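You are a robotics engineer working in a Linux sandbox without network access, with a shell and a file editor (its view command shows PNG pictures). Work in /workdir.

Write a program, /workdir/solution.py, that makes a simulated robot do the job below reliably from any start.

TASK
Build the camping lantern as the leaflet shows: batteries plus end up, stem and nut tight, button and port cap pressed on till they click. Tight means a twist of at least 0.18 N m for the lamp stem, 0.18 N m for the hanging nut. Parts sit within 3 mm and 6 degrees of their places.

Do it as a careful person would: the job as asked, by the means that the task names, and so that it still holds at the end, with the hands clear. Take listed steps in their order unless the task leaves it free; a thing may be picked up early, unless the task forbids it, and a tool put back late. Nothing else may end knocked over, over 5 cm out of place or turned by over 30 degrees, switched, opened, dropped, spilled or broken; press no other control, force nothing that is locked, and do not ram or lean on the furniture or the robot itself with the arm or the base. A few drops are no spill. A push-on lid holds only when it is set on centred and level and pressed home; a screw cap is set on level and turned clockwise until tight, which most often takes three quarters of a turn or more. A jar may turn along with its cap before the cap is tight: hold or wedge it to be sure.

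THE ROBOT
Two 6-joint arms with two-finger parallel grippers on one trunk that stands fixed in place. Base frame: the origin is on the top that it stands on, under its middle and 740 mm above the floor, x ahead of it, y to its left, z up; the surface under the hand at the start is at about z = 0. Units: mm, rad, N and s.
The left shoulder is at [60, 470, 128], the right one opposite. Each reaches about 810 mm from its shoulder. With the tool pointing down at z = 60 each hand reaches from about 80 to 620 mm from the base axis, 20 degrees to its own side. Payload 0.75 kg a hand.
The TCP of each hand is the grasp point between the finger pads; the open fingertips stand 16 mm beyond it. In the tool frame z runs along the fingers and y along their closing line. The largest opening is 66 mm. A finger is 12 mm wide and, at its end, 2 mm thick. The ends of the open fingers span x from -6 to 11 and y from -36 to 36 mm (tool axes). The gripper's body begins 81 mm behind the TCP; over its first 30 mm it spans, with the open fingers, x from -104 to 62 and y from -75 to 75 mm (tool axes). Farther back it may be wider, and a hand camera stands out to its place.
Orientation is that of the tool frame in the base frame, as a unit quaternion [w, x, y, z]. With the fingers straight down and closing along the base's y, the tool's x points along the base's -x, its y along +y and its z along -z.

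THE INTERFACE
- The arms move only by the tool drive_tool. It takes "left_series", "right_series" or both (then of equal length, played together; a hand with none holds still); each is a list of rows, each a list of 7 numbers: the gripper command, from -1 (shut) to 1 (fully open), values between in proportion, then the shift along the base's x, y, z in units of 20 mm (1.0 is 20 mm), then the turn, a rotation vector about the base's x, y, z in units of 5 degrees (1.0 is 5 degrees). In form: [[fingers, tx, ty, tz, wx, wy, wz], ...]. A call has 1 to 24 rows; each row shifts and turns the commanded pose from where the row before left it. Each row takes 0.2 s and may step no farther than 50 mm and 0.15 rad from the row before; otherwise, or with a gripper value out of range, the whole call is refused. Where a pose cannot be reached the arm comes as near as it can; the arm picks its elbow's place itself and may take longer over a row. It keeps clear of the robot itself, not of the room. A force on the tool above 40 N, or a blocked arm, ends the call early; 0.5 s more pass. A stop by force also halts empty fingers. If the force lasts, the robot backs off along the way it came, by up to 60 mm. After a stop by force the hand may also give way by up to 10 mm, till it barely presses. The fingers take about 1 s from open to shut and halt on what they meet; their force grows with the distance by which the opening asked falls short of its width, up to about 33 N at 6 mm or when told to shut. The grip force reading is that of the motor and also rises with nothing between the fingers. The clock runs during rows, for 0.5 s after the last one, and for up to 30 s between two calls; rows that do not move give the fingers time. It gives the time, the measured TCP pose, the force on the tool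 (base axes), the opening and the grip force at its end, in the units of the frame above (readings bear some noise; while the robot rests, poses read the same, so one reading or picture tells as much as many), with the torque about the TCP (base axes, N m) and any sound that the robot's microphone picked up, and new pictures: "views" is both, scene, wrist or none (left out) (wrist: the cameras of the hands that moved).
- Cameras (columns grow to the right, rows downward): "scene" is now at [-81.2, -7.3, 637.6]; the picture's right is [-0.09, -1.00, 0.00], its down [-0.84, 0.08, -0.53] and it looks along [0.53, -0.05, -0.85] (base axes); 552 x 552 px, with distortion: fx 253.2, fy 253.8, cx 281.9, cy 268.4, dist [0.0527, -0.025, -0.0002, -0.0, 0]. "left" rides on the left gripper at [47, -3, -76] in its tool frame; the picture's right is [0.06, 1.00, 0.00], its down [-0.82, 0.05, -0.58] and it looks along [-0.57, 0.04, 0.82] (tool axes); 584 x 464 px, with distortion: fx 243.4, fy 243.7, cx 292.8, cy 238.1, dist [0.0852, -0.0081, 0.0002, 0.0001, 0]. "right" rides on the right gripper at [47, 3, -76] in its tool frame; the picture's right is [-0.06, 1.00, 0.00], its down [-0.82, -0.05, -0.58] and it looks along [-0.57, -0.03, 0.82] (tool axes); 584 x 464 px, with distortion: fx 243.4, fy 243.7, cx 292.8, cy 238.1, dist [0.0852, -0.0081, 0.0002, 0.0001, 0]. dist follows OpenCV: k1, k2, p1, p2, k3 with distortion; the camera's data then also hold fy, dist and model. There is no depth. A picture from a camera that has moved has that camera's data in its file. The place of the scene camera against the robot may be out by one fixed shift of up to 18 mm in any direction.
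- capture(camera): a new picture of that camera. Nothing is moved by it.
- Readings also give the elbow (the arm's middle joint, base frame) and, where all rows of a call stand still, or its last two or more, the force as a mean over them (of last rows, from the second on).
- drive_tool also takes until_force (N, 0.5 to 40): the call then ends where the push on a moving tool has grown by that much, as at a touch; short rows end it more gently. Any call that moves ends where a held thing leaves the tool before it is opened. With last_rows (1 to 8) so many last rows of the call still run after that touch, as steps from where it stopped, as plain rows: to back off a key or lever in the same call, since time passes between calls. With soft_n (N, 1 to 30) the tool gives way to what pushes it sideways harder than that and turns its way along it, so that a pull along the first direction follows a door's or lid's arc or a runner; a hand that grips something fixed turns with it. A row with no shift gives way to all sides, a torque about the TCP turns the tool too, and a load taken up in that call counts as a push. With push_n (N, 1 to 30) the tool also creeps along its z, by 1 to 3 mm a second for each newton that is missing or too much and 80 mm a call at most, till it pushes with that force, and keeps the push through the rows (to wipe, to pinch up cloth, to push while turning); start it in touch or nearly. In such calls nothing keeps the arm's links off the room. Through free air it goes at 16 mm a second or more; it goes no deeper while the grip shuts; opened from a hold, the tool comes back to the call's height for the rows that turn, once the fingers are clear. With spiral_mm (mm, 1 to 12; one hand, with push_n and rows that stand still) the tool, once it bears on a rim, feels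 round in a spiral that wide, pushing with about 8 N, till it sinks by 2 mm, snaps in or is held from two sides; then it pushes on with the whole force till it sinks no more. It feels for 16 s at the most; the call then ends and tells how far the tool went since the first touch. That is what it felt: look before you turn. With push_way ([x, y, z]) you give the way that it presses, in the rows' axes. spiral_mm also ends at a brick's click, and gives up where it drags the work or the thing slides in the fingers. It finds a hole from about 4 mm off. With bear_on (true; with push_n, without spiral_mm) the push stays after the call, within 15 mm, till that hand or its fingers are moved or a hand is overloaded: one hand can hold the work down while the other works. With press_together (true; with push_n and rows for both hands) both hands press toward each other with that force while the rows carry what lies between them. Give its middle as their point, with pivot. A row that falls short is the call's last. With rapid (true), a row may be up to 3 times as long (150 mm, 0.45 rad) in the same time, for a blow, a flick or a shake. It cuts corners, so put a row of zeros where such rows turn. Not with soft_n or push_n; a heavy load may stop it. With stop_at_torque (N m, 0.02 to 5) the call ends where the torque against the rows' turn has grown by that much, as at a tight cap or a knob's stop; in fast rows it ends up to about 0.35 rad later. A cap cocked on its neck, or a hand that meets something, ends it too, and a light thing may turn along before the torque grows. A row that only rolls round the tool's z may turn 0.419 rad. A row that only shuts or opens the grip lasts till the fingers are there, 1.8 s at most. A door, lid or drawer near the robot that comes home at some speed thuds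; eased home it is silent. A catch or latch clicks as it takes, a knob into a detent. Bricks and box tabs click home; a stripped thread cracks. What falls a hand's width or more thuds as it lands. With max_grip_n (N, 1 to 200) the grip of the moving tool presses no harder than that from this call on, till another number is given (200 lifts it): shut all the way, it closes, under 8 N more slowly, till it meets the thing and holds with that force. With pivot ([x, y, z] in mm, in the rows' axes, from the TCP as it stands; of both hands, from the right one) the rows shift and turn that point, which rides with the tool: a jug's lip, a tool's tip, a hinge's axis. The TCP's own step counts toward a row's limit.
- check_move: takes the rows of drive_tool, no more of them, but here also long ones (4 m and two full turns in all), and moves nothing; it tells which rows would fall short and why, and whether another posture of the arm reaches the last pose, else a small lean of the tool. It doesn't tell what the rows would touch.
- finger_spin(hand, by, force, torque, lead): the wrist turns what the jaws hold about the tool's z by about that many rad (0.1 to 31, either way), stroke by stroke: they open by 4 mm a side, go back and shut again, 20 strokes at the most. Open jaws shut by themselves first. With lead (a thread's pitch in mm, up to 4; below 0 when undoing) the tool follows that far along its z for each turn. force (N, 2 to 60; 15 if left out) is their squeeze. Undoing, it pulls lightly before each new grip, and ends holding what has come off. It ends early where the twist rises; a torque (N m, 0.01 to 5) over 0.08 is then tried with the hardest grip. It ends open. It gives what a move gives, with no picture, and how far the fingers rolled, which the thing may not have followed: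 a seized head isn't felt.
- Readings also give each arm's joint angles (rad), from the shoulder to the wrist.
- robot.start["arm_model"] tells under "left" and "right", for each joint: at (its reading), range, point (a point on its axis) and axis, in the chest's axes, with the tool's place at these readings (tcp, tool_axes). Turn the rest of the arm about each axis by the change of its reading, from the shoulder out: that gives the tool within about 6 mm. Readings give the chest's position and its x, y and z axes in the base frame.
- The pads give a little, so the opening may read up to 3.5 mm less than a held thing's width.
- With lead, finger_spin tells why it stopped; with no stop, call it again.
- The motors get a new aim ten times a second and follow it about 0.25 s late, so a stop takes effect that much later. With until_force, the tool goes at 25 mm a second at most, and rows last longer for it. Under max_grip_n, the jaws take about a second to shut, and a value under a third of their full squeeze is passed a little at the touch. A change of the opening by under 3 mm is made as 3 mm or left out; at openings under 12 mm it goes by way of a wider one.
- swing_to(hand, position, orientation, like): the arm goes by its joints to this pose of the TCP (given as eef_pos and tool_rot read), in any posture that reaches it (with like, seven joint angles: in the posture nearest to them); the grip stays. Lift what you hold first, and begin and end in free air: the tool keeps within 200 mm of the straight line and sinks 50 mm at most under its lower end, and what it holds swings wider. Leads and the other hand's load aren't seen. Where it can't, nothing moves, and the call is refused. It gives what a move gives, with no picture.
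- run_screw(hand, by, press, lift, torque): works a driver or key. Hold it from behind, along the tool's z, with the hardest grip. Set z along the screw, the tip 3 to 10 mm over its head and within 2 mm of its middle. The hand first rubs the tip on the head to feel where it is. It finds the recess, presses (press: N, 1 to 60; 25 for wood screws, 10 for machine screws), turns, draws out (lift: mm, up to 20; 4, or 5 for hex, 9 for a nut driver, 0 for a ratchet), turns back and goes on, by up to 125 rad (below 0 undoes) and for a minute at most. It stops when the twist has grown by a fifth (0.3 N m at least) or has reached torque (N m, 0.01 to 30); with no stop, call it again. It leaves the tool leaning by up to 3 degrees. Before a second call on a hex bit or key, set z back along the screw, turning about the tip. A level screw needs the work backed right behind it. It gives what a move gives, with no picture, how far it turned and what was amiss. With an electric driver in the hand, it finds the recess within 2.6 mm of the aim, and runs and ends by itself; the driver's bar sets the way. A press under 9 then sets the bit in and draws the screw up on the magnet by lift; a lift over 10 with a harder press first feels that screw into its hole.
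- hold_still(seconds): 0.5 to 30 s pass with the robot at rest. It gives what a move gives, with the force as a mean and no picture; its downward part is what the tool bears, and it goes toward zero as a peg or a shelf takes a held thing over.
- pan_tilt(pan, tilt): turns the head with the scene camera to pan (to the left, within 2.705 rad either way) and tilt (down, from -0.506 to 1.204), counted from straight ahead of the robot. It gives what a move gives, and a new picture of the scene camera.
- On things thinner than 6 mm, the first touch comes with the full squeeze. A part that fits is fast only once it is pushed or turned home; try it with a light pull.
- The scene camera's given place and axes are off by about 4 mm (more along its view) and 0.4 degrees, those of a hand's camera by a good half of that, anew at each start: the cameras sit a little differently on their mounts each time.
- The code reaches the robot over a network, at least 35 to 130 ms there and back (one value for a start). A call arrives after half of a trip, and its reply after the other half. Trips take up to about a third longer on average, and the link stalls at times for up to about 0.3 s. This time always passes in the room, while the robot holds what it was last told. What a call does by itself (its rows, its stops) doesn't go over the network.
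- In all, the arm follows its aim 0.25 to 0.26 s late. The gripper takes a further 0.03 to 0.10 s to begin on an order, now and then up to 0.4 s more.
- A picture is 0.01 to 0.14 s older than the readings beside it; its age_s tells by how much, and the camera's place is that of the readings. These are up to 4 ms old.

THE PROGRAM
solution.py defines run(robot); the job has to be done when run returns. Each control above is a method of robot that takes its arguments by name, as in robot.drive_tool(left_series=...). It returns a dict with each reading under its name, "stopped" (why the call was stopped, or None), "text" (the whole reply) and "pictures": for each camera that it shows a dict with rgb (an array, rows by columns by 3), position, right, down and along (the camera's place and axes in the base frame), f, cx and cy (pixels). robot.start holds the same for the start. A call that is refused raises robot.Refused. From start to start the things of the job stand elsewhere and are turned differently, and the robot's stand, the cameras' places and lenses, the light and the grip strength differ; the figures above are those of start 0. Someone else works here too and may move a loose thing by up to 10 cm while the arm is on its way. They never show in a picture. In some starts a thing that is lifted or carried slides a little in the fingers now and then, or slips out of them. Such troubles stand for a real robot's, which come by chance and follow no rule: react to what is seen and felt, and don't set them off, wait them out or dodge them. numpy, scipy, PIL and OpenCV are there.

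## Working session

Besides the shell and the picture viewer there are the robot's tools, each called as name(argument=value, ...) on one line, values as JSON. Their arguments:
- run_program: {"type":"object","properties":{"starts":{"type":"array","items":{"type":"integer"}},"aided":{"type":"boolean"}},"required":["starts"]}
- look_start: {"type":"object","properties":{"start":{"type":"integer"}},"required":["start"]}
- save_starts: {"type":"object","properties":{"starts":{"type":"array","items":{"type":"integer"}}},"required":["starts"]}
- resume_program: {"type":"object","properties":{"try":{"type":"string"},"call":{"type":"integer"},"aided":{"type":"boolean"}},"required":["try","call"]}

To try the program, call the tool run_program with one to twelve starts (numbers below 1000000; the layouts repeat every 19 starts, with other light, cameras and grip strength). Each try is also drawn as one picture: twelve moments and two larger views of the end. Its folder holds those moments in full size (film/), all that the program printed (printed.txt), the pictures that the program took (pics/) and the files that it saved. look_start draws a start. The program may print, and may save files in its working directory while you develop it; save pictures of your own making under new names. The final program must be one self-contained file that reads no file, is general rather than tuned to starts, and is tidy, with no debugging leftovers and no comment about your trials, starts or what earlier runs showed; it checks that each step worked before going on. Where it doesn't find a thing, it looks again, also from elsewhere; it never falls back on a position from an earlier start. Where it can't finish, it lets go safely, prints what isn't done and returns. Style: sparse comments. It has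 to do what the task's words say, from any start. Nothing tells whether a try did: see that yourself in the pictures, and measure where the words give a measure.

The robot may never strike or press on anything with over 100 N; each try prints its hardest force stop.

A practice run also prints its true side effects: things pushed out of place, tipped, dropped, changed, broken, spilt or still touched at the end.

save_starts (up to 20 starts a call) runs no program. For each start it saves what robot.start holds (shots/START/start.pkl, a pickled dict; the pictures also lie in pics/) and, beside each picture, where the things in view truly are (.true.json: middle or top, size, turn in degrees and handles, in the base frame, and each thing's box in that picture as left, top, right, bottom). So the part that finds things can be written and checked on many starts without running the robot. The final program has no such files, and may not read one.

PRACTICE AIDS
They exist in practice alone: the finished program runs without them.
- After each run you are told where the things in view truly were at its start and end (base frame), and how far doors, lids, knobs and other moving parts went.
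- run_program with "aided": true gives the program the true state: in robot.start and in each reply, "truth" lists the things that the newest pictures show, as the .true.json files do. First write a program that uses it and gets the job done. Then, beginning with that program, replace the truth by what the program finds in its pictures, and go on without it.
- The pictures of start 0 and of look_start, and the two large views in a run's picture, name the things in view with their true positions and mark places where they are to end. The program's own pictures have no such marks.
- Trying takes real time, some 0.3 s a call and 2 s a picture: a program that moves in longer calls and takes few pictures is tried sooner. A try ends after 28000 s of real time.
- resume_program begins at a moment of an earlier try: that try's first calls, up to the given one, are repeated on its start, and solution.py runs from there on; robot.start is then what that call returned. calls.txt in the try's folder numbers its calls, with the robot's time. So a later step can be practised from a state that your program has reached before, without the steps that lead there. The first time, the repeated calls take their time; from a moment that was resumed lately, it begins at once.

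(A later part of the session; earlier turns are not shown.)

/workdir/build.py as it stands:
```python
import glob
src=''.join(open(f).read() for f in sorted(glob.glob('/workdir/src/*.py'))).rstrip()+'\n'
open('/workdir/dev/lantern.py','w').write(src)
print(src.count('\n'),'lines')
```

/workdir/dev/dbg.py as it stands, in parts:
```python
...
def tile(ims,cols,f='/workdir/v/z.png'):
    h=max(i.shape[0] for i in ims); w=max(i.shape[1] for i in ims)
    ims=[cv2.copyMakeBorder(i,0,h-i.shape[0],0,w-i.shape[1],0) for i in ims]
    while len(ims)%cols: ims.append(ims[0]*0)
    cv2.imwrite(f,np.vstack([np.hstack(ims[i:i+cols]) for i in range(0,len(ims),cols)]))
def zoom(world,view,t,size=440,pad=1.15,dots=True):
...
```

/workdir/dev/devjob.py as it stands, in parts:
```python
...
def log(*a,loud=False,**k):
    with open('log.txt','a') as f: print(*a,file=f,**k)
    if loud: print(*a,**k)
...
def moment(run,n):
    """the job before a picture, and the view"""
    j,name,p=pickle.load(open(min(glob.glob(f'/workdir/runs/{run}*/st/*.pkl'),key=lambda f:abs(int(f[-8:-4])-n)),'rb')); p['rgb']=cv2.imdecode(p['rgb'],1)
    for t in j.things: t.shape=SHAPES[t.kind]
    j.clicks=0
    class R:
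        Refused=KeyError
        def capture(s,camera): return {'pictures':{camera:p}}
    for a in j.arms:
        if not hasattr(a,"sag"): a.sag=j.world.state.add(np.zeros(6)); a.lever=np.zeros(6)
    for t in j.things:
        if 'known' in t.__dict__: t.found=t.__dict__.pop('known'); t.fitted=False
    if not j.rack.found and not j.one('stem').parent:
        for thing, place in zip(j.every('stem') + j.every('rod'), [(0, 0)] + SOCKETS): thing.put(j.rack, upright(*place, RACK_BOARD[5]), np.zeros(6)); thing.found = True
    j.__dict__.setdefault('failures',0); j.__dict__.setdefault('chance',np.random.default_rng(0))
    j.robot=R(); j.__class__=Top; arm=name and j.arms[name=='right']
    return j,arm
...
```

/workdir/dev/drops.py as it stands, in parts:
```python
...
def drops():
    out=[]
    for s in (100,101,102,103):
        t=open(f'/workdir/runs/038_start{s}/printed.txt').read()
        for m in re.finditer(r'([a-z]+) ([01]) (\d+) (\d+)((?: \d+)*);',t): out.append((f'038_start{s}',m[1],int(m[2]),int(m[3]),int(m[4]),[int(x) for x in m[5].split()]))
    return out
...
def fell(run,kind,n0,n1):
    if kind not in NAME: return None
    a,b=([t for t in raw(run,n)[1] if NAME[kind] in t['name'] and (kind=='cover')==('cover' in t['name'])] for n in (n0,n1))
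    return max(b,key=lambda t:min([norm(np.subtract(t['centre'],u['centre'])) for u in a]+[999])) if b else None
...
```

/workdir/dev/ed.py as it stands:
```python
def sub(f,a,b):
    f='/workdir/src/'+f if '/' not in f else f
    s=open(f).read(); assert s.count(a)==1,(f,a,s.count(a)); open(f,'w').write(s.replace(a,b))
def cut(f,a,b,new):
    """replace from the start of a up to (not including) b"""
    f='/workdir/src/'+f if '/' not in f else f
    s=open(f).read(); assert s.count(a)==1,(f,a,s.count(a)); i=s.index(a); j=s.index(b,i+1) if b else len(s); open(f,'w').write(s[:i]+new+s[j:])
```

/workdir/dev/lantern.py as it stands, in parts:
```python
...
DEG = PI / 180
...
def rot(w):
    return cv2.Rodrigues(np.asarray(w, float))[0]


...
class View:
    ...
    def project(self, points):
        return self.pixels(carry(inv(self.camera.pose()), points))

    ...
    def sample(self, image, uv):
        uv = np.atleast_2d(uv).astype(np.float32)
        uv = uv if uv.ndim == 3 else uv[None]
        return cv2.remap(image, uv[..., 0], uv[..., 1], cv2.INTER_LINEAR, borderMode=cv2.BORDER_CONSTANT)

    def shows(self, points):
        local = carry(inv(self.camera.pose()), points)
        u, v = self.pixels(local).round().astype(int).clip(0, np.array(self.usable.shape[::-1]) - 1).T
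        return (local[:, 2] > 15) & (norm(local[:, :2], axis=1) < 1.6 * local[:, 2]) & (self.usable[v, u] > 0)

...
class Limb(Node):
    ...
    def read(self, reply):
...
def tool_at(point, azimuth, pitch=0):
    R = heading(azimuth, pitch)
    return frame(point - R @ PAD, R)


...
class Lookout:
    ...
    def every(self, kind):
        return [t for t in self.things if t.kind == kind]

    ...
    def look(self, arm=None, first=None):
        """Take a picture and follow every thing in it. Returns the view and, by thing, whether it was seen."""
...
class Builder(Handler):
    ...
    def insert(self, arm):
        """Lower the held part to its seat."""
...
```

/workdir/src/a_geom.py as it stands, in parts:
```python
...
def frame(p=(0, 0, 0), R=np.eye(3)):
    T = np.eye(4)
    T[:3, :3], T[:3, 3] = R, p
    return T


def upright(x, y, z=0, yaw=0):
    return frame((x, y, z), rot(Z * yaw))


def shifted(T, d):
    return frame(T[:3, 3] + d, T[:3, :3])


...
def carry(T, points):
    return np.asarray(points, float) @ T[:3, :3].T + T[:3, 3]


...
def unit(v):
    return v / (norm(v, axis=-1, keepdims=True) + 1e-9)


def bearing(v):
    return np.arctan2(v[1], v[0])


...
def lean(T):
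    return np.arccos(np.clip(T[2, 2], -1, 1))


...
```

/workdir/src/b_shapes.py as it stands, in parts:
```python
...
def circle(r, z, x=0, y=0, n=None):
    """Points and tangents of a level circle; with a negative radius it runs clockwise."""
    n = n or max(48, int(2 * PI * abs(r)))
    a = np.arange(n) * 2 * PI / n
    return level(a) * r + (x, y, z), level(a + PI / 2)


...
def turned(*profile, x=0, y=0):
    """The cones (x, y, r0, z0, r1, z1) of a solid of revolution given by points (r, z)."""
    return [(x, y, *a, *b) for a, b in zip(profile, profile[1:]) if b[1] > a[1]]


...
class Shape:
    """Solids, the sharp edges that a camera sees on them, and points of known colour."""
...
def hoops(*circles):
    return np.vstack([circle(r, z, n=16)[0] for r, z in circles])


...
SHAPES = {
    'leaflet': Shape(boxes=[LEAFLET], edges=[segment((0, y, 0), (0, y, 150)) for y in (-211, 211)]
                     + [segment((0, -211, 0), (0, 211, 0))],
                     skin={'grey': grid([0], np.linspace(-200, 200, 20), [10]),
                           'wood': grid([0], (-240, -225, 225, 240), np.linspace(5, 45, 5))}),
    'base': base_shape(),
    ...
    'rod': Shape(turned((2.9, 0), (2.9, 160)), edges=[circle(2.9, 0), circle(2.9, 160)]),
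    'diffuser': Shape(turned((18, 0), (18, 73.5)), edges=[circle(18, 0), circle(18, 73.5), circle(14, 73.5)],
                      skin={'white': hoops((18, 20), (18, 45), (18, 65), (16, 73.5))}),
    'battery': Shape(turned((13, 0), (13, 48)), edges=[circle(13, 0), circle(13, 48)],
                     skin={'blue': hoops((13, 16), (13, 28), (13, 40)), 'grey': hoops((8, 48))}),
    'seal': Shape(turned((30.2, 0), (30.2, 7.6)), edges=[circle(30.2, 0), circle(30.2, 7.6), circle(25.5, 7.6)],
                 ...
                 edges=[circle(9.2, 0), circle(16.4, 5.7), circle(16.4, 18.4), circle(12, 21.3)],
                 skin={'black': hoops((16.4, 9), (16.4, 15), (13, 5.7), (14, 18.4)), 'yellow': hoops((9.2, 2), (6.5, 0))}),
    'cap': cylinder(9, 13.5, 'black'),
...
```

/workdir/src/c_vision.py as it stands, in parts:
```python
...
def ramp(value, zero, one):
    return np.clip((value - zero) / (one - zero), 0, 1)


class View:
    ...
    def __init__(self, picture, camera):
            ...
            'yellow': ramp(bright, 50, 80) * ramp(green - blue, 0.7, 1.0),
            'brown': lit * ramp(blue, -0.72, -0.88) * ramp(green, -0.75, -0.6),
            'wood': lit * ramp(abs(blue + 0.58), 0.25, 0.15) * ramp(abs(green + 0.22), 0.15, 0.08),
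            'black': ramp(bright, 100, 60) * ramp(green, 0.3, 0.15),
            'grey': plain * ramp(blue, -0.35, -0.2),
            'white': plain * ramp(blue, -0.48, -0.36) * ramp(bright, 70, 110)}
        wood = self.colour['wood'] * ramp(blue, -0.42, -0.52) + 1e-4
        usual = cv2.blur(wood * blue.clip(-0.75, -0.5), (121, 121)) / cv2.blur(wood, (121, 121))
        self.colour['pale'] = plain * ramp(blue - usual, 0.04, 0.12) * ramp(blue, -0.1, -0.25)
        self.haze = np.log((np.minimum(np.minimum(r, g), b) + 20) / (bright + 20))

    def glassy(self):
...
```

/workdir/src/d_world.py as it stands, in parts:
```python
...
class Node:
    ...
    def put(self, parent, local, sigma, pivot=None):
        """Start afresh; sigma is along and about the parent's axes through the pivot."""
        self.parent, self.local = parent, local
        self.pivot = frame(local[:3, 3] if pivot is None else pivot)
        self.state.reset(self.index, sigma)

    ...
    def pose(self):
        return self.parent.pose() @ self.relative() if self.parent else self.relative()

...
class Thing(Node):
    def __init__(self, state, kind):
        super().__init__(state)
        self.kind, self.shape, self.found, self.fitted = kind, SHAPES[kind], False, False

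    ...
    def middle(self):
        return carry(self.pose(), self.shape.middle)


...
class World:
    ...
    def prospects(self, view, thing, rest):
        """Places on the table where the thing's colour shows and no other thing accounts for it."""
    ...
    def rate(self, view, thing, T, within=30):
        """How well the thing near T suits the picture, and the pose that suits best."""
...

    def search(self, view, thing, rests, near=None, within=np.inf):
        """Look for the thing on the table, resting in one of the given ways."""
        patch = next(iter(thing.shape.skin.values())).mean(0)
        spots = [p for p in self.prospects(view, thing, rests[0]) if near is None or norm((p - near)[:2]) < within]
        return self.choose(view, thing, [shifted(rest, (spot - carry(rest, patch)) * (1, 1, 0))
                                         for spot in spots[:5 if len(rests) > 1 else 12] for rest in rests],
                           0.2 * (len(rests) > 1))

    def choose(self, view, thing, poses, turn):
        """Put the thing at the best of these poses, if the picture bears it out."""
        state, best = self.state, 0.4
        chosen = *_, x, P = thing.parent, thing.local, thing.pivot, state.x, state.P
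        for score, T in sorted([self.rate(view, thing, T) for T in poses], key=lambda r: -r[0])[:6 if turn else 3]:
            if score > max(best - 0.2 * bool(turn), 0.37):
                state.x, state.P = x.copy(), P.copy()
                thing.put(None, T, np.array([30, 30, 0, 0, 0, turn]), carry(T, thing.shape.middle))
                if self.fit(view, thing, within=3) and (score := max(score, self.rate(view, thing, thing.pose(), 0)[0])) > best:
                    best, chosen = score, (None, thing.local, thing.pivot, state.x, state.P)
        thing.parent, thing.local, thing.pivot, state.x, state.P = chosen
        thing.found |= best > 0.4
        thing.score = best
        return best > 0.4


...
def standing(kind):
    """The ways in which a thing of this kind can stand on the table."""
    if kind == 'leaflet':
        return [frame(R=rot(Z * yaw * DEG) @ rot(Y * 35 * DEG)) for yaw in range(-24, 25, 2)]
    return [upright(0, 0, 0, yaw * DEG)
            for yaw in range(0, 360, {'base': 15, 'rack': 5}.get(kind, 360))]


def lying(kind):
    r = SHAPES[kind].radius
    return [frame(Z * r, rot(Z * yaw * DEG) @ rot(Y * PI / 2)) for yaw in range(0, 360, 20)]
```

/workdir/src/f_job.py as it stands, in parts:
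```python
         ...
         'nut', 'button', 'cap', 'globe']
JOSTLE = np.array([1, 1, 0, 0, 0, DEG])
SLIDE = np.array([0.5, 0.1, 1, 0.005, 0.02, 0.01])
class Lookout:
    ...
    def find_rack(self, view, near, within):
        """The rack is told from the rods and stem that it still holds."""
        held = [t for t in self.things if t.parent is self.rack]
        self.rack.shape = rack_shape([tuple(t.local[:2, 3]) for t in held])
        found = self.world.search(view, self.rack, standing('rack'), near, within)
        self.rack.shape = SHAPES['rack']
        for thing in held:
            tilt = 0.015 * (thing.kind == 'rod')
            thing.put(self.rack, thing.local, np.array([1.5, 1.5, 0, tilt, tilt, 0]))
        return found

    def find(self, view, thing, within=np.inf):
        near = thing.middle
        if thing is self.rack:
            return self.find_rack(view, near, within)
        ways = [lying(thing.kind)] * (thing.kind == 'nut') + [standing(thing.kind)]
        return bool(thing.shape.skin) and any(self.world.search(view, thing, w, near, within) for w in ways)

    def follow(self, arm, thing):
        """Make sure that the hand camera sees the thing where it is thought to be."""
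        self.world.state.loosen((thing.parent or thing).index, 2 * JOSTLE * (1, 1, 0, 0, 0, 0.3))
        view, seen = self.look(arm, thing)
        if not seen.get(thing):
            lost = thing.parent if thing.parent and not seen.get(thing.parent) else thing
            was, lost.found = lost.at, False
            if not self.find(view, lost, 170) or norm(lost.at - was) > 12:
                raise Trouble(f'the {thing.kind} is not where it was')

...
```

```bash
cd /workdir/dev; cat > /tmp/r.py <<'E'
import sys,os; sys.path.insert(0,'/workdir/dev')
from drops import *
# profile of a standing battery's wrapper, and colours on lying rods
for run in ('038_start101','038_start103'):
    L=open(f'/workdir/runs/{run}/log.txt').read()
    n=int(re.search(r'(\d+) pick . battery',L)[1])+2
    j,arm=moment(run,n); v,seen=j.look(arm)
    for t in j.every('battery'):
        if seen.get(t):
            d=unit((arm.camera.at-t.at)*(1,1,0)); p=t.at+13*d+Z*np.arange(0,49)[:,None]
            print(''.join('%d'%min(9,10*x) for x in v.sample(v.colour['blue'],v.project(p))[0]),''.join('%d'%min(9,10*x) for x in v.sample(v.colour['white'],v.project(p))[0]))
for run,kind,far,n0,n1,ns in drops():
    t=fell(run,kind,n0,n1); print(run[-3:],kind,n1,ns,t and (t['centre'],t['yaw'],t['tilt']),end=' | ') if t and t['tilt']>20 else 0
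E
python /tmp/r.py
```

```text
0069971000039999510000006999999999999997000699980 3100003999730000069999980000000000000002997200007
0189992000069999999999999999999999984010000001300 0000002899600000000000000000000000002867999877418
0069995000018999999999999999999999999999999999960 0000000377500000000000000000000000000000000000039
0000000000000000110000000135799999999874100001231 1221113457875210013579999620000000000003799863100
0006998000006999970499602999999999999999999999960 0000000069710000004100163000000000000000000000006
100 battery 99 [101, 103] ([371.0, 527.0, 13.0], 6.0, 90) | 100 battery 126 [129, 131] ([21.0, 211.0, 13.0], 109.0, 90) | 100 battery 153 [156, 158] ([531.0, 278.0, 13.0], -7.0, 90) | 100 battery 180 [183, 185] ([529.0, -192.0, 13.0], -67.0, 90) | 100 rod 321 [324, 326] ([635.0, 402.0, 8.0], -66.0, 93) | 100 rod 372 [374, 376] ([634.0, 404.0, 8.0], 98.0, 93) | 101 battery 94 [97, 99] ([178.0, 301.0, 13.0], 33.0, 90) | 101 battery 119 [121, 123] ([414.0, 350.0, 13.0], 115.0, 90) | 101 battery 146 [149, 151] ([5.0, 155.0, 13.0], -78.0, 90) | 101 battery 172 [175, 177] ([220.0, 83.0, 13.0], 98.0, 90) | 101 diffuser 255 [] ([340.0, 131.0, 18.0], 45.0, 90) | 101 globe 276 [278, 280] ([451.0, -316.0, 44.0], -45.0, 90) | 102 battery 85 [87, 89] ([266.0, 293.0, 13.0], 156.0, 90) | 102 battery 108 [110, 112] ([460.0, 252.0, 13.0], -60.0, 90) | 102 battery 133 [136, 138] ([429.0, 27.0, 13.0], -127.0, 90) | 102 battery 164 [167, 169] ([356.0, 276.0, 13.0], -91.0, 90) | 102 diffuser 241 [243, 245] ([358.0, 495.0, 18.0], 153.0, 90) | 103 battery 83 [86, 88] ([50.0, 164.0, 13.0], -105.0, 90) | 103 battery 108 [110, 112] ([452.0, 316.0, 13.0], -87.0, 90) | 103 battery 133 [136, 138] ([317.0, -57.0, 13.0], 5.0, 90) | 103 battery 158 [160, 162] ([371.0, 187.0, 13.0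], -40.0, 90) | 103 diffuser 223 [226, 228] ([414.0, 34.0, 18.0], -164.0, 90) | 103 globe 250 [252, 254] ([474.0, -310.0, 46.0], -34.0, 112) | 
```

```bash
cd /workdir/dev; cat > /tmp/e.py <<'E'
import sys; sys.path.insert(0,'/workdir/dev')
from ed import *
sub('b_shapes.py',"'blue': hoops((13, 16), (13, 28), (13, 40)), 'grey': hoops((8, 48))}","'blue': hoops((13, 16), (13, 28), (13, 38.8)), 'grey': hoops((8, 48), (13, 9.2))}")
sub('b_shapes.py',"    'diffuser': Shape(","""    'fallen rod': Shape(turned((2.9, 0), (2.9, 160)), edges=[circle(2.9, 0), circle(2.9, 160)],
                        skin={'steel': hoops(*[(2.9, z) for z in range(5, 160, 15)]), 'wood': hoops((2, -8), (2, 168))}),
    'diffuser': Shape(""")
sub('c_vision.py',"""        self.colour['pale'] = plain * ramp(blue - usual, 0.04, 0.12) * ramp(blue, -0.1, -0.25)
""","""        self.colour['pale'] = plain * ramp(blue - usual, 0.04, 0.12) * ramp(blue, -0.1, -0.25)
        self.colour['steel'] = plain * ramp(blue - usual, 0.08, 0.2)
""")
sub('d_world.py',"self.kind, self.shape, self.found, self.fitted = kind, SHAPES[kind], False, False","self.kind, self.shape = kind, SHAPES[kind]\n        self.found = self.fitted = self.tumbled = False")
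cut('d_world.py',"    def search(","    def choose(",'''    def search(self, view, thing, groups, near, within):
        """Look for the thing on the table, resting in one of the given groups of ways."""
        patch, poses = next(iter(thing.shape.skin.values())).mean(0), []
        for rests in groups:
            spots = [p for p in self.prospects(view, thing, rests[0]) if norm((p - near)[:2]) < within]
            poses += [shifted(rest, (spot - carry(rest, patch)) * (1, 1, 0))
                      for spot in spots[:5 if len(rests) > 1 else 12] for rest in rests]
        return self.choose(view, thing, poses, 0.2 * (len(groups[-1]) > 1))

''')
cut('d_world.py',"def lying(kind):",None,'''def lying(kind):
    shape = SHAPES[kind]
    tilts = (68, 90, 112) if shape.belly else (90,)
    return [frame(Z * shape.radius, rot(Z * yaw * DEG) @ rot(Y * tilt * DEG)) @ frame(-Z * shape.height / 2)
            for yaw in (range(0, 180, 5) if kind == 'rod' else range(0, 360, 20)) for tilt in tilts]


''')
sub('f_job.py',"self.world.search(view, self.rack, standing('rack'), near, within)","self.world.search(view, self.rack, [standing('rack')], near, within)")
cut('f_job.py',"        ways = [lying(thing.kind)]","    def follow(",'''        kind = thing.kind
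        if kind == 'rod':
            thing.shape = SHAPES['fallen rod']
        groups = [standing(kind)] * (kind != 'rod') + [lying(kind)] * (kind == 'nut' or thing.tumbled and kind in TOPPLING)
        found = self.world.search(view, thing, groups, near, within)
        thing.shape = SHAPES[kind]
        return found

''')
sub('f_job.py',"JOSTLE = ","TOPPLING = ['button', 'cap', 'battery', 'stem', 'diffuser', 'globe', 'rod']\nJOSTLE = ")
sub('/workdir/dev/devjob.py',"    j.clicks=0\n","    j.clicks=0\n    for t in j.things: t.__dict__.setdefault('tumbled',False)\n    for a in j.arms: a.__dict__.setdefault('home',tool_at(np.array([310,a.shoulder[1]/470*500,290]),.12*a.shoulder[1]/470))\n")
E
python /tmp/e.py; cd ..; python build.py; cd dev; cat > dt.py <<'E'
from drops import *
ims=[]
for run,kind,far,n0,n1,ns in drops():
    if kind not in sys.argv[1:]: continue
    tr=fell(run,kind,n0,n1); j,arm=moment(run,n1); v,seen=j.look()
    t=[t for t in j.every(kind) if not t.found][-1]; t.tumbled=True; t0=time.time()
    if tr and kind=='battery': t.put(None,upright(*tr['centre']),np.zeros(6))
    ok=j.find(v,t,50 if kind=='battery' else np.inf)
    print(run[-3:],kind,n1,ok,'%.2f'%t.score,t.middle.round(),round(lean(t.pose())/DEG),tr and ((t.middle-tr['centre']).round(),tr['tilt']),'%.1fs'%(time.time()-t0))
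    if ok:
        im=zoom(j.world,v,t,190,1.4,False); uv=v.project(carry(t.pose(),t.shape.cloud)); c=(uv.max(0)+uv.min(0))/2; z=95/((uv.max(0)-uv.min(0)).max()/2*1.4+3)
        a,b=(tuple(((u-c)*z+95).astype(int)) for u in v.project(carry(t.pose(),[0*Z,Z*t.shape.height]))); cv2.arrowedLine(im,a,b,(0,0,255),1); ims.append(im)
tile(ims,8)
E
python dt.py button cap battery diffuser globe nut
```

```text
1727 lines
100 button 42 True 0.87 [236. -16.   8.] 0 None 0.2s
100 cap 73 True 0.79 [124. -74.   7.] 0 None 0.4s
100 battery 99 True 0.66 [378. 520.  13.] 90 (array([ 7., -7.,  0.]), 90) 0.2s
100 battery 126 True 0.76 [ 21. 213.  13.] 90 (array([-0.,  2.,  0.]), 90) 0.2s
100 battery 153 True 0.69 [536. 286.  13.] 90 (array([5., 8., 0.]), 90) 0.2s
100 battery 180 True 0.63 [ 529. -197.   13.] 90 (array([ 0., -5.,  0.]), 90) 0.2s
100 diffuser 260 True 0.86 [223. 176.  37.] 0 (array([ 3.,  0., -0.]), 0) 0.4s
101 button 43 True 0.80 [321.  74.   8.] 0 None 0.4s
101 cap 68 True 0.81 [ 355. -326.    9.] 90 None 0.4s
101 battery 94 True 0.74 [171. 300.  13.] 90 (array([-7., -1.,  0.]), 90) 0.2s
101 battery 119 True 0.61 [404. 352.  13.] 90 (array([-10.,   2.,   0.]), 90) 0.3s
101 battery 146 True 0.77 [ -3. 154.  13.] 90 (array([-8., -1.,  0.]), 90) 0.2s
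101 battery 172 True 0.64 [215.  83.  13.] 90 (array([-5.,  0.,  0.]), 90) 0.2s
101 diffuser 255 True 0.83 [332. 133.  18.] 90 (array([-8.,  2., -0.]), 90) 0.4s
101 globe 276 True 0.68 [ 452. -316.   44.] 112 (array([1., 0., 0.]), 90) 1.8s
101 nut 465 True 0.67 [ 200. -191.   16.] 90 None 0.5s
102 button 38 True 0.89 [ 240. -203.    8.] 0 None 0.2s
102 cap 61 True 0.78 [ 274. -463.    9.] 90 None 0.4s
102 battery 85 True 0.69 [267. 294.  13.] 90 (array([1., 1., 0.]), 90) 0.2s
102 battery 108 True 0.62 [460. 253.  13.] 90 (array([-0.,  1.,  0.]), 90) 0.2s
102 battery 133 True 0.65 [431.  31.  13.] 90 (array([2., 4., 0.]), 90) 0.2s
102 battery 164 True 0.64 [357. 280.  13.] 90 (array([1., 4., 0.]), 90) 0.3s
102 diffuser 241 True 0.83 [361. 495.  18.] 90 (array([ 3.,  0., -0.]), 90) 0.5s
102 globe 264 True 0.60 [ 546. -236.   44.] 90 (array([10.,  3., -6.]), 0) 1.8s
102 nut 440 True 0.78 [ 486. -295.   11.] 0 None 0.5s
103 button 48 True 0.72 [373. -75.   8.] 0 None 0.4s
103 battery 83 True 0.76 [ 50. 162.  13.] 90 (array([-0., -2.,  0.]), 90) 0.2s
103 battery 108 False 0.40 [452. 316.  37.] 0 (array([ 0.,  0., 24.]), 90) 0.0s
103 battery 133 True 0.69 [319. -59.  13.] 90 (array([ 2., -2.,  0.]), 90) 0.2s
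103 battery 158 True 0.63 [371. 182.  13.] 90 (array([-0., -5.,  0.]), 90) 0.2s
103 diffuser 223 True 0.74 [416.  32.  18.] 90 (array([ 2., -2., -0.]), 90) 0.4s
103 globe 250 True 0.71 [ 480. -315.   44.] 68 (array([ 6., -5., -2.]), 112) 1.6s
103 nut 419 True 0.66 [  44. -227.   16.] 90 None 0.4s
```

View /workdir/v/z.png

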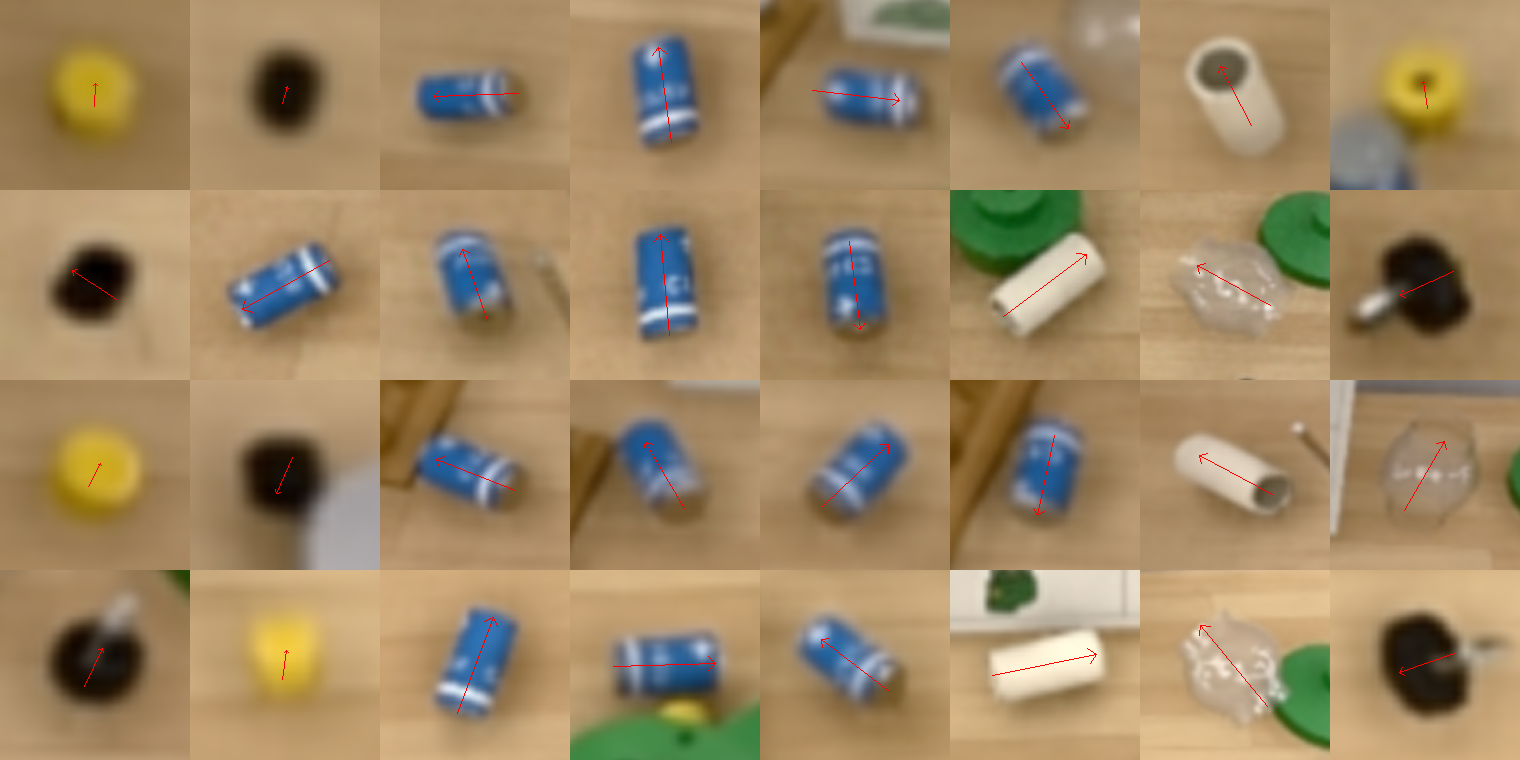

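```bash
cd /workdir/dev; cat > /tmp/e.py <<'E'
import sys; sys.path.insert(0,'/workdir/dev')
from ed import *
sub('b_shapes.py',"""(14, 18.4)), 'yellow': hoops((9.2, 2), (6.5, 0))}),""","""(14, 18.4)), 'yellow': hoops((9.2, 2), (6.5, 0)),
                       'steel': hoops((1, 43))}),""")
E
python /tmp/e.py; cd ..; python build.py; cd dev; cat > dt.py <<'E'
from drops import *
ims=[]
def tile1(j,v,t,tag):
    im=zoom(j.world,v,t,190,1.9 if t.kind=='nut' else 1.4,t.kind in('cap','button','globe')); uv=v.project(carry(t.pose(),t.shape.cloud)); c=(uv.max(0)+uv.min(0))/2; z=95/((uv.max(0)-uv.min(0)).max()/2*(1.9 if t.kind=='nut' else 1.4)+3)*(-1 if v.camera.parent else 1)
    a,b=(tuple(((u-c)*z+95).astype(int)) for u in v.project(carry(t.pose(),[0*Z,Z*(43 if t.kind=='nut' else t.shape.height)]))); cv2.arrowedLine(im,a,b,(0,0,255),1); cv2.putText(im,tag,(3,12),0,.4,(0,0,0),1); ims.append(im)
for run,kind,far,n0,n1,ns in drops():
    if kind not in sys.argv[1:]: continue
    tr=fell(run,kind,n0,n1); p=None; o=[]
    for n in [n1]+ns:
        j,arm=moment(run,n); v,seen=j.look(arm); t=[t for t in j.every(kind) if not t.found][-1]; t.tumbled=True
        if tr and kind=='battery': p=tr['centre']
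        if p is not None: t.put(None,upright(*p),np.zeros(6))
        if p is not None and not v.shows(np.array([p]))[0]: continue
        ok=j.find(v,t,50 if p is not None else np.inf)
        if ok and n==n1: p=t.middle
        o+=[n,'%.2f'%t.score,ok and (round(lean(t.pose())/DEG),round(t.yaw/DEG)),ok and tr and (t.middle-tr['centre']).round()[:2],'|']
        if ok and (n!=n1 or kind=='rod'): tile1(j,v,t,run[-3:]+' %d'%n)
    print(run[-3:],kind,tr and (tr['tilt'],tr['yaw']),*o)
tile(ims,8)
E
python dt.py button cap battery globe nut
```

```text
1728 lines
100 button None 42 0.87 (0, -1) None | 45 0.93 (0, 11) None | 47 0.93 (0, -3) None |
100 cap None 73 0.79 (0, 0) None | 76 0.87 (0, 0) None | 78 0.87 (0, -1) None |
100 battery (90, 6.0) 99 0.66 (90, 92) [ 7. -7.] | 103 0.76 (90, 95) [ 5. -5.] |
100 battery (90, 109.0) 126 0.76 (90, 18) [-0.  2.] |
100 battery (90, -7.0) 153 0.69 (90, -98) [5. 8.] | 156 0.70 (90, -98) [5. 3.] | 158 0.80 (90, 83) [ 3. -1.] |
100 battery (90, -67.0) 180 0.63 (90, -157) [ 0. -5.] | 183 0.61 (90, -158) [ 2. -2.] |
101 button None 43 0.80 (0, 0) None | 46 0.85 (0, 10) None | 48 0.89 (0, -9) None |
101 cap None 68 0.81 (90, 47) None | 70 0.90 (0, 0) None | 72 0.86 (0, 0) None |
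101 battery (90, 33.0) 94 0.74 (90, 126) [-7. -1.] | 97 0.84 (90, 123) [-6.  0.] | 99 0.86 (90, 123) [-6.  1.] |
101 battery (90, 115.0) 119 0.61 (90, 26) [-10.   2.] | 121 0.82 (90, -154) [-11.   7.] |
101 battery (90, -78.0) 146 0.77 (90, 14) [-8. -1.] | 151 0.57 (90, -155) [-10.   3.] |
101 battery (90, 98.0) 172 0.64 (90, -170) [-5.  0.] | 175 0.65 (90, 8) [-6.  0.] | 177 0.77 (90, -172) [-5.  1.] |
101 globe (90, -45.0) 276 0.68 (112, 25) [1. 0.] | 278 0.40 False False |
101 nut None 465 0.54 (90, 115) None | 467 0.64 (90, 119) None | 469 0.64 (90, 119) None |
102 button None 38 0.89 (0, 0) None | 40 0.92 (0, 9) None | 42 0.93 (0, -9) None |
102 cap None 61 0.78 (90, 146) None | 63 0.68 (0, -4) None |
102 battery (90, 156.0) 85 0.69 (90, 68) [1. 1.] | 89 0.79 (90, 66) [1. 1.] |
102 battery (90, -60.0) 108 0.62 (90, 32) [-0.  1.] | 110 0.79 (90, 31) [1. 3.] | 112 0.78 (90, 31) [1. 2.] |
102 battery (90, -127.0) 133 0.65 (90, -39) [2. 4.] | 136 0.71 (90, -35) [-1.  2.] | 138 0.67 (90, -36) [3. 4.] |
102 battery (90, -91.0) 164 0.64 (90, -179) [1. 4.] |
102 globe (0, 171.0) 264 0.60 (90, -29) [10.  3.] | 266 0.40 False False | 268 0.40 False False |
102 nut None 440 0.81 (0, 0) None | 442 0.73 (0, 0) None |
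103 button None 48 0.72 (0, 0) None | 51 0.71 (0, 3) None | 53 0.71 (0, 0) None |
103 battery (90, -105.0) 83 0.76 (90, -15) [-0. -2.] | 86 0.62 (90, -15) [ 0. -2.] |
103 battery (90, -87.0) 108 0.40 False False | 112 0.84 (90, -177) [ 3. -1.] |
103 battery (90, 5.0) 133 0.69 (90, -89) [ 2. -2.] | 138 0.71 (90, -85) [ 2. -3.] |
103 battery (90, -40.0) 158 0.63 (90, 49) [-0. -5.] | 162 0.76 (90, 50) [ 1. -4.] |
103 globe (112, -34.0) 250 0.71 (68, 43) [ 6. -5.] | 252 0.40 False False |
103 nut None 419 0.68 (0, 0) None | 422 0.40 False False | 424 0.52 (0, 7) None |
```

View /workdir/v/z.png

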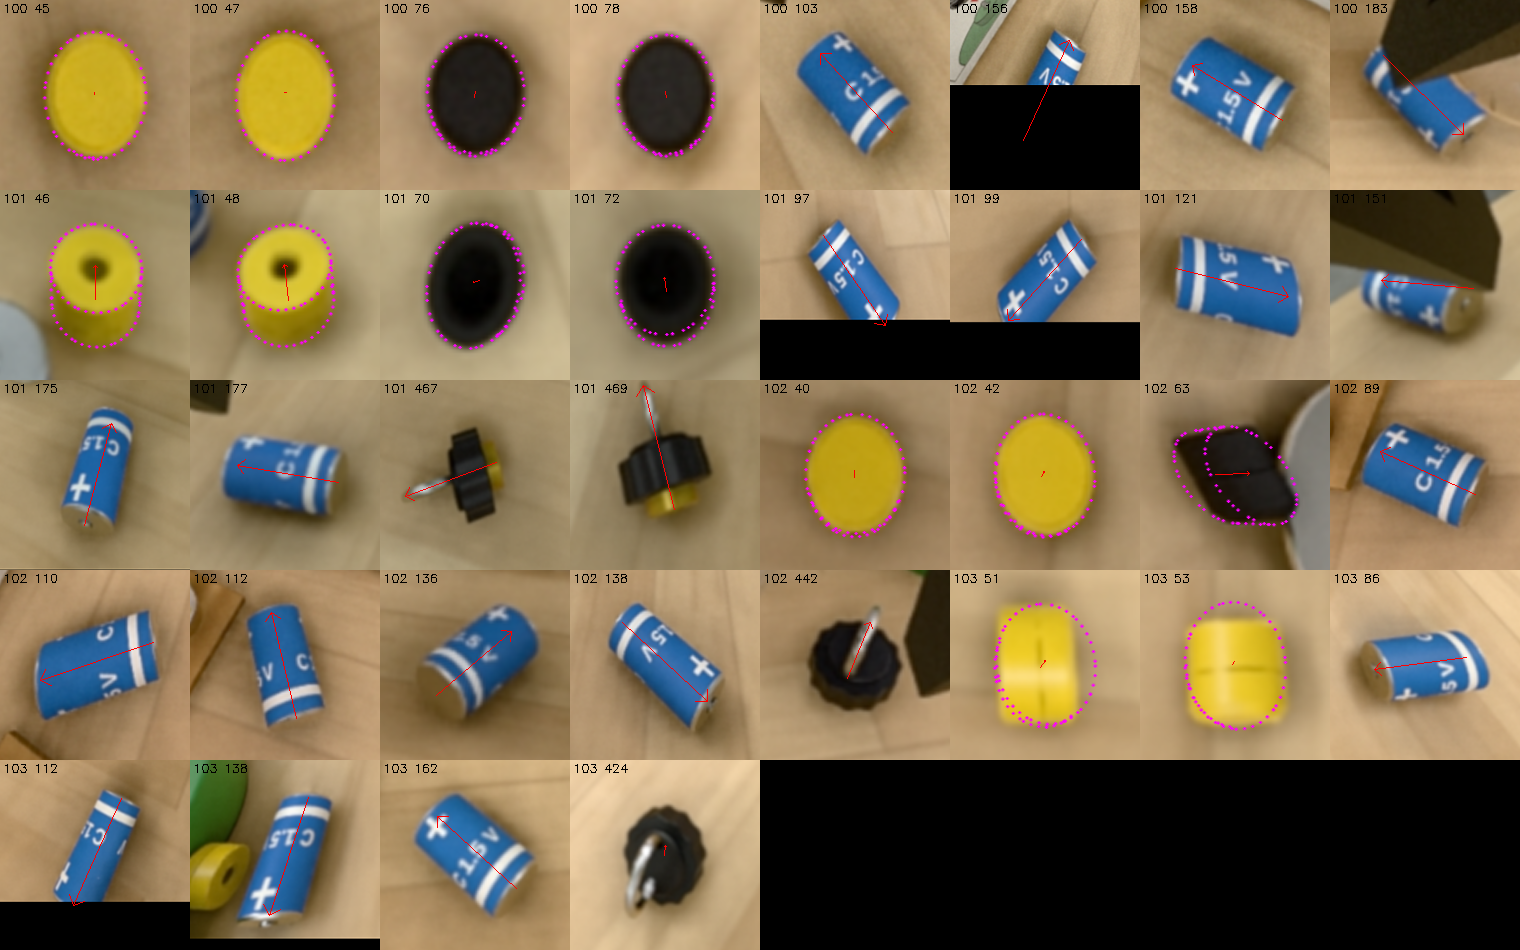

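```bash
cd /workdir/dev; cat > /tmp/r.py <<'E'
import sys,os; sys.path.insert(0,'/workdir/dev')
from drops import *
ims=[]
for run,n,kind,p in (('038_start103',51,'button',(373,-75)),('038_start102',266,'globe',(538,-239)),('038_start102',268,'globe',(538,-239)),('038_start103',252,'globe',(476,-312)),('038_start101',278,'globe',(451,-316))):
    j,arm=moment(run,n); v,seen=j.look(arm); t=j.one(kind)
    for g in standing(kind),lying(kind):
        sp=j.world.prospects(v,t,g[0])
        r=sorted([j.world.rate(v,t,shifted(T,np.r_[p,0])) for T in g],key=lambda r:-r[0])
        print(kind,sp[:2].round().tolist(),[(round(a,2),round(lean(T)/DEG),round(bearing(T[:3,2])/DEG)) for a,T in r[:3]])
        t.put(None,r[0][1],np.array([30,30,0,0,0,.2]),carry(r[0][1],t.shape.middle)); t.found=True; print('   ',j.world.fit(v,t,3),np.round([t.support,t.colour],2),j.world.rate(v,t,t.pose(),0)[0]); ims.append(zoom(j.world,v,t,280,1.4)); t.found=False
tile(ims,5)
E
python /tmp/r.py
```

```text
button [[372.0, -72.0, 10.0]] [(0.7, 0, 0)]
    True [0.51 0.8 ] 0.7125995510540579
button [[372.0, -72.0, 12.0]] [(0.71, 90, 100), (0.7, 90, -80), (0.59, 90, -100)]
    True [0.68 0.79] 0.6922943172996843
globe [[544.0, -212.0, 50.0], [648.0, -256.0, 50.0]] [(0.45, 0, 0)]
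    True [0.49 0.5 ] 0.49337833497761746
globe [[548.0, -212.0, 44.0], [652.0, -256.0, 44.0]] [(0.47, 68, -20), (0.44, 112, 160), (0.42, 90, -20)]
    False [0.22 0.64] 0.45595225890921076
globe [[648.0, -120.0, 50.0], [476.0, 364.0, 50.0]] [(0.31, 0, 0)]
    True [0.41 0.4 ] 0.29886005645975167
globe [[656.0, -112.0, 44.0], [476.0, 384.0, 44.0]] [(0.3, 90, 140), (0.3, 112, 60), (0.3, 90, -60)]
    False [0.13 0.41] 0.2658973386660213
globe [[484.0, -300.0, 50.0], [620.0, -268.0, 50.0]] [(0.47, 0, 0)]
    False [0.09 0.79] 0.4251199540146051
globe [[484.0, -304.0, 44.0], [624.0, -272.0, 44.0]] [(0.53, 90, -100), (0.52, 68, -60), (0.52, 90, 180)]
    False [0.14 0.88] 0.5338662226115736
globe [[464.0, -320.0, 50.0], [480.0, -452.0, 50.0]] [(0.51, 0, 0)]
    False [0.13 0.91] 0.5119892885843217
globe [[464.0, -320.0, 44.0], [480.0, -464.0, 44.0]] [(0.61, 68, -160), (0.6, 90, -160), (0.59, 90, 160)]
    True [0.34 0.85] 0.5685919723989816
```

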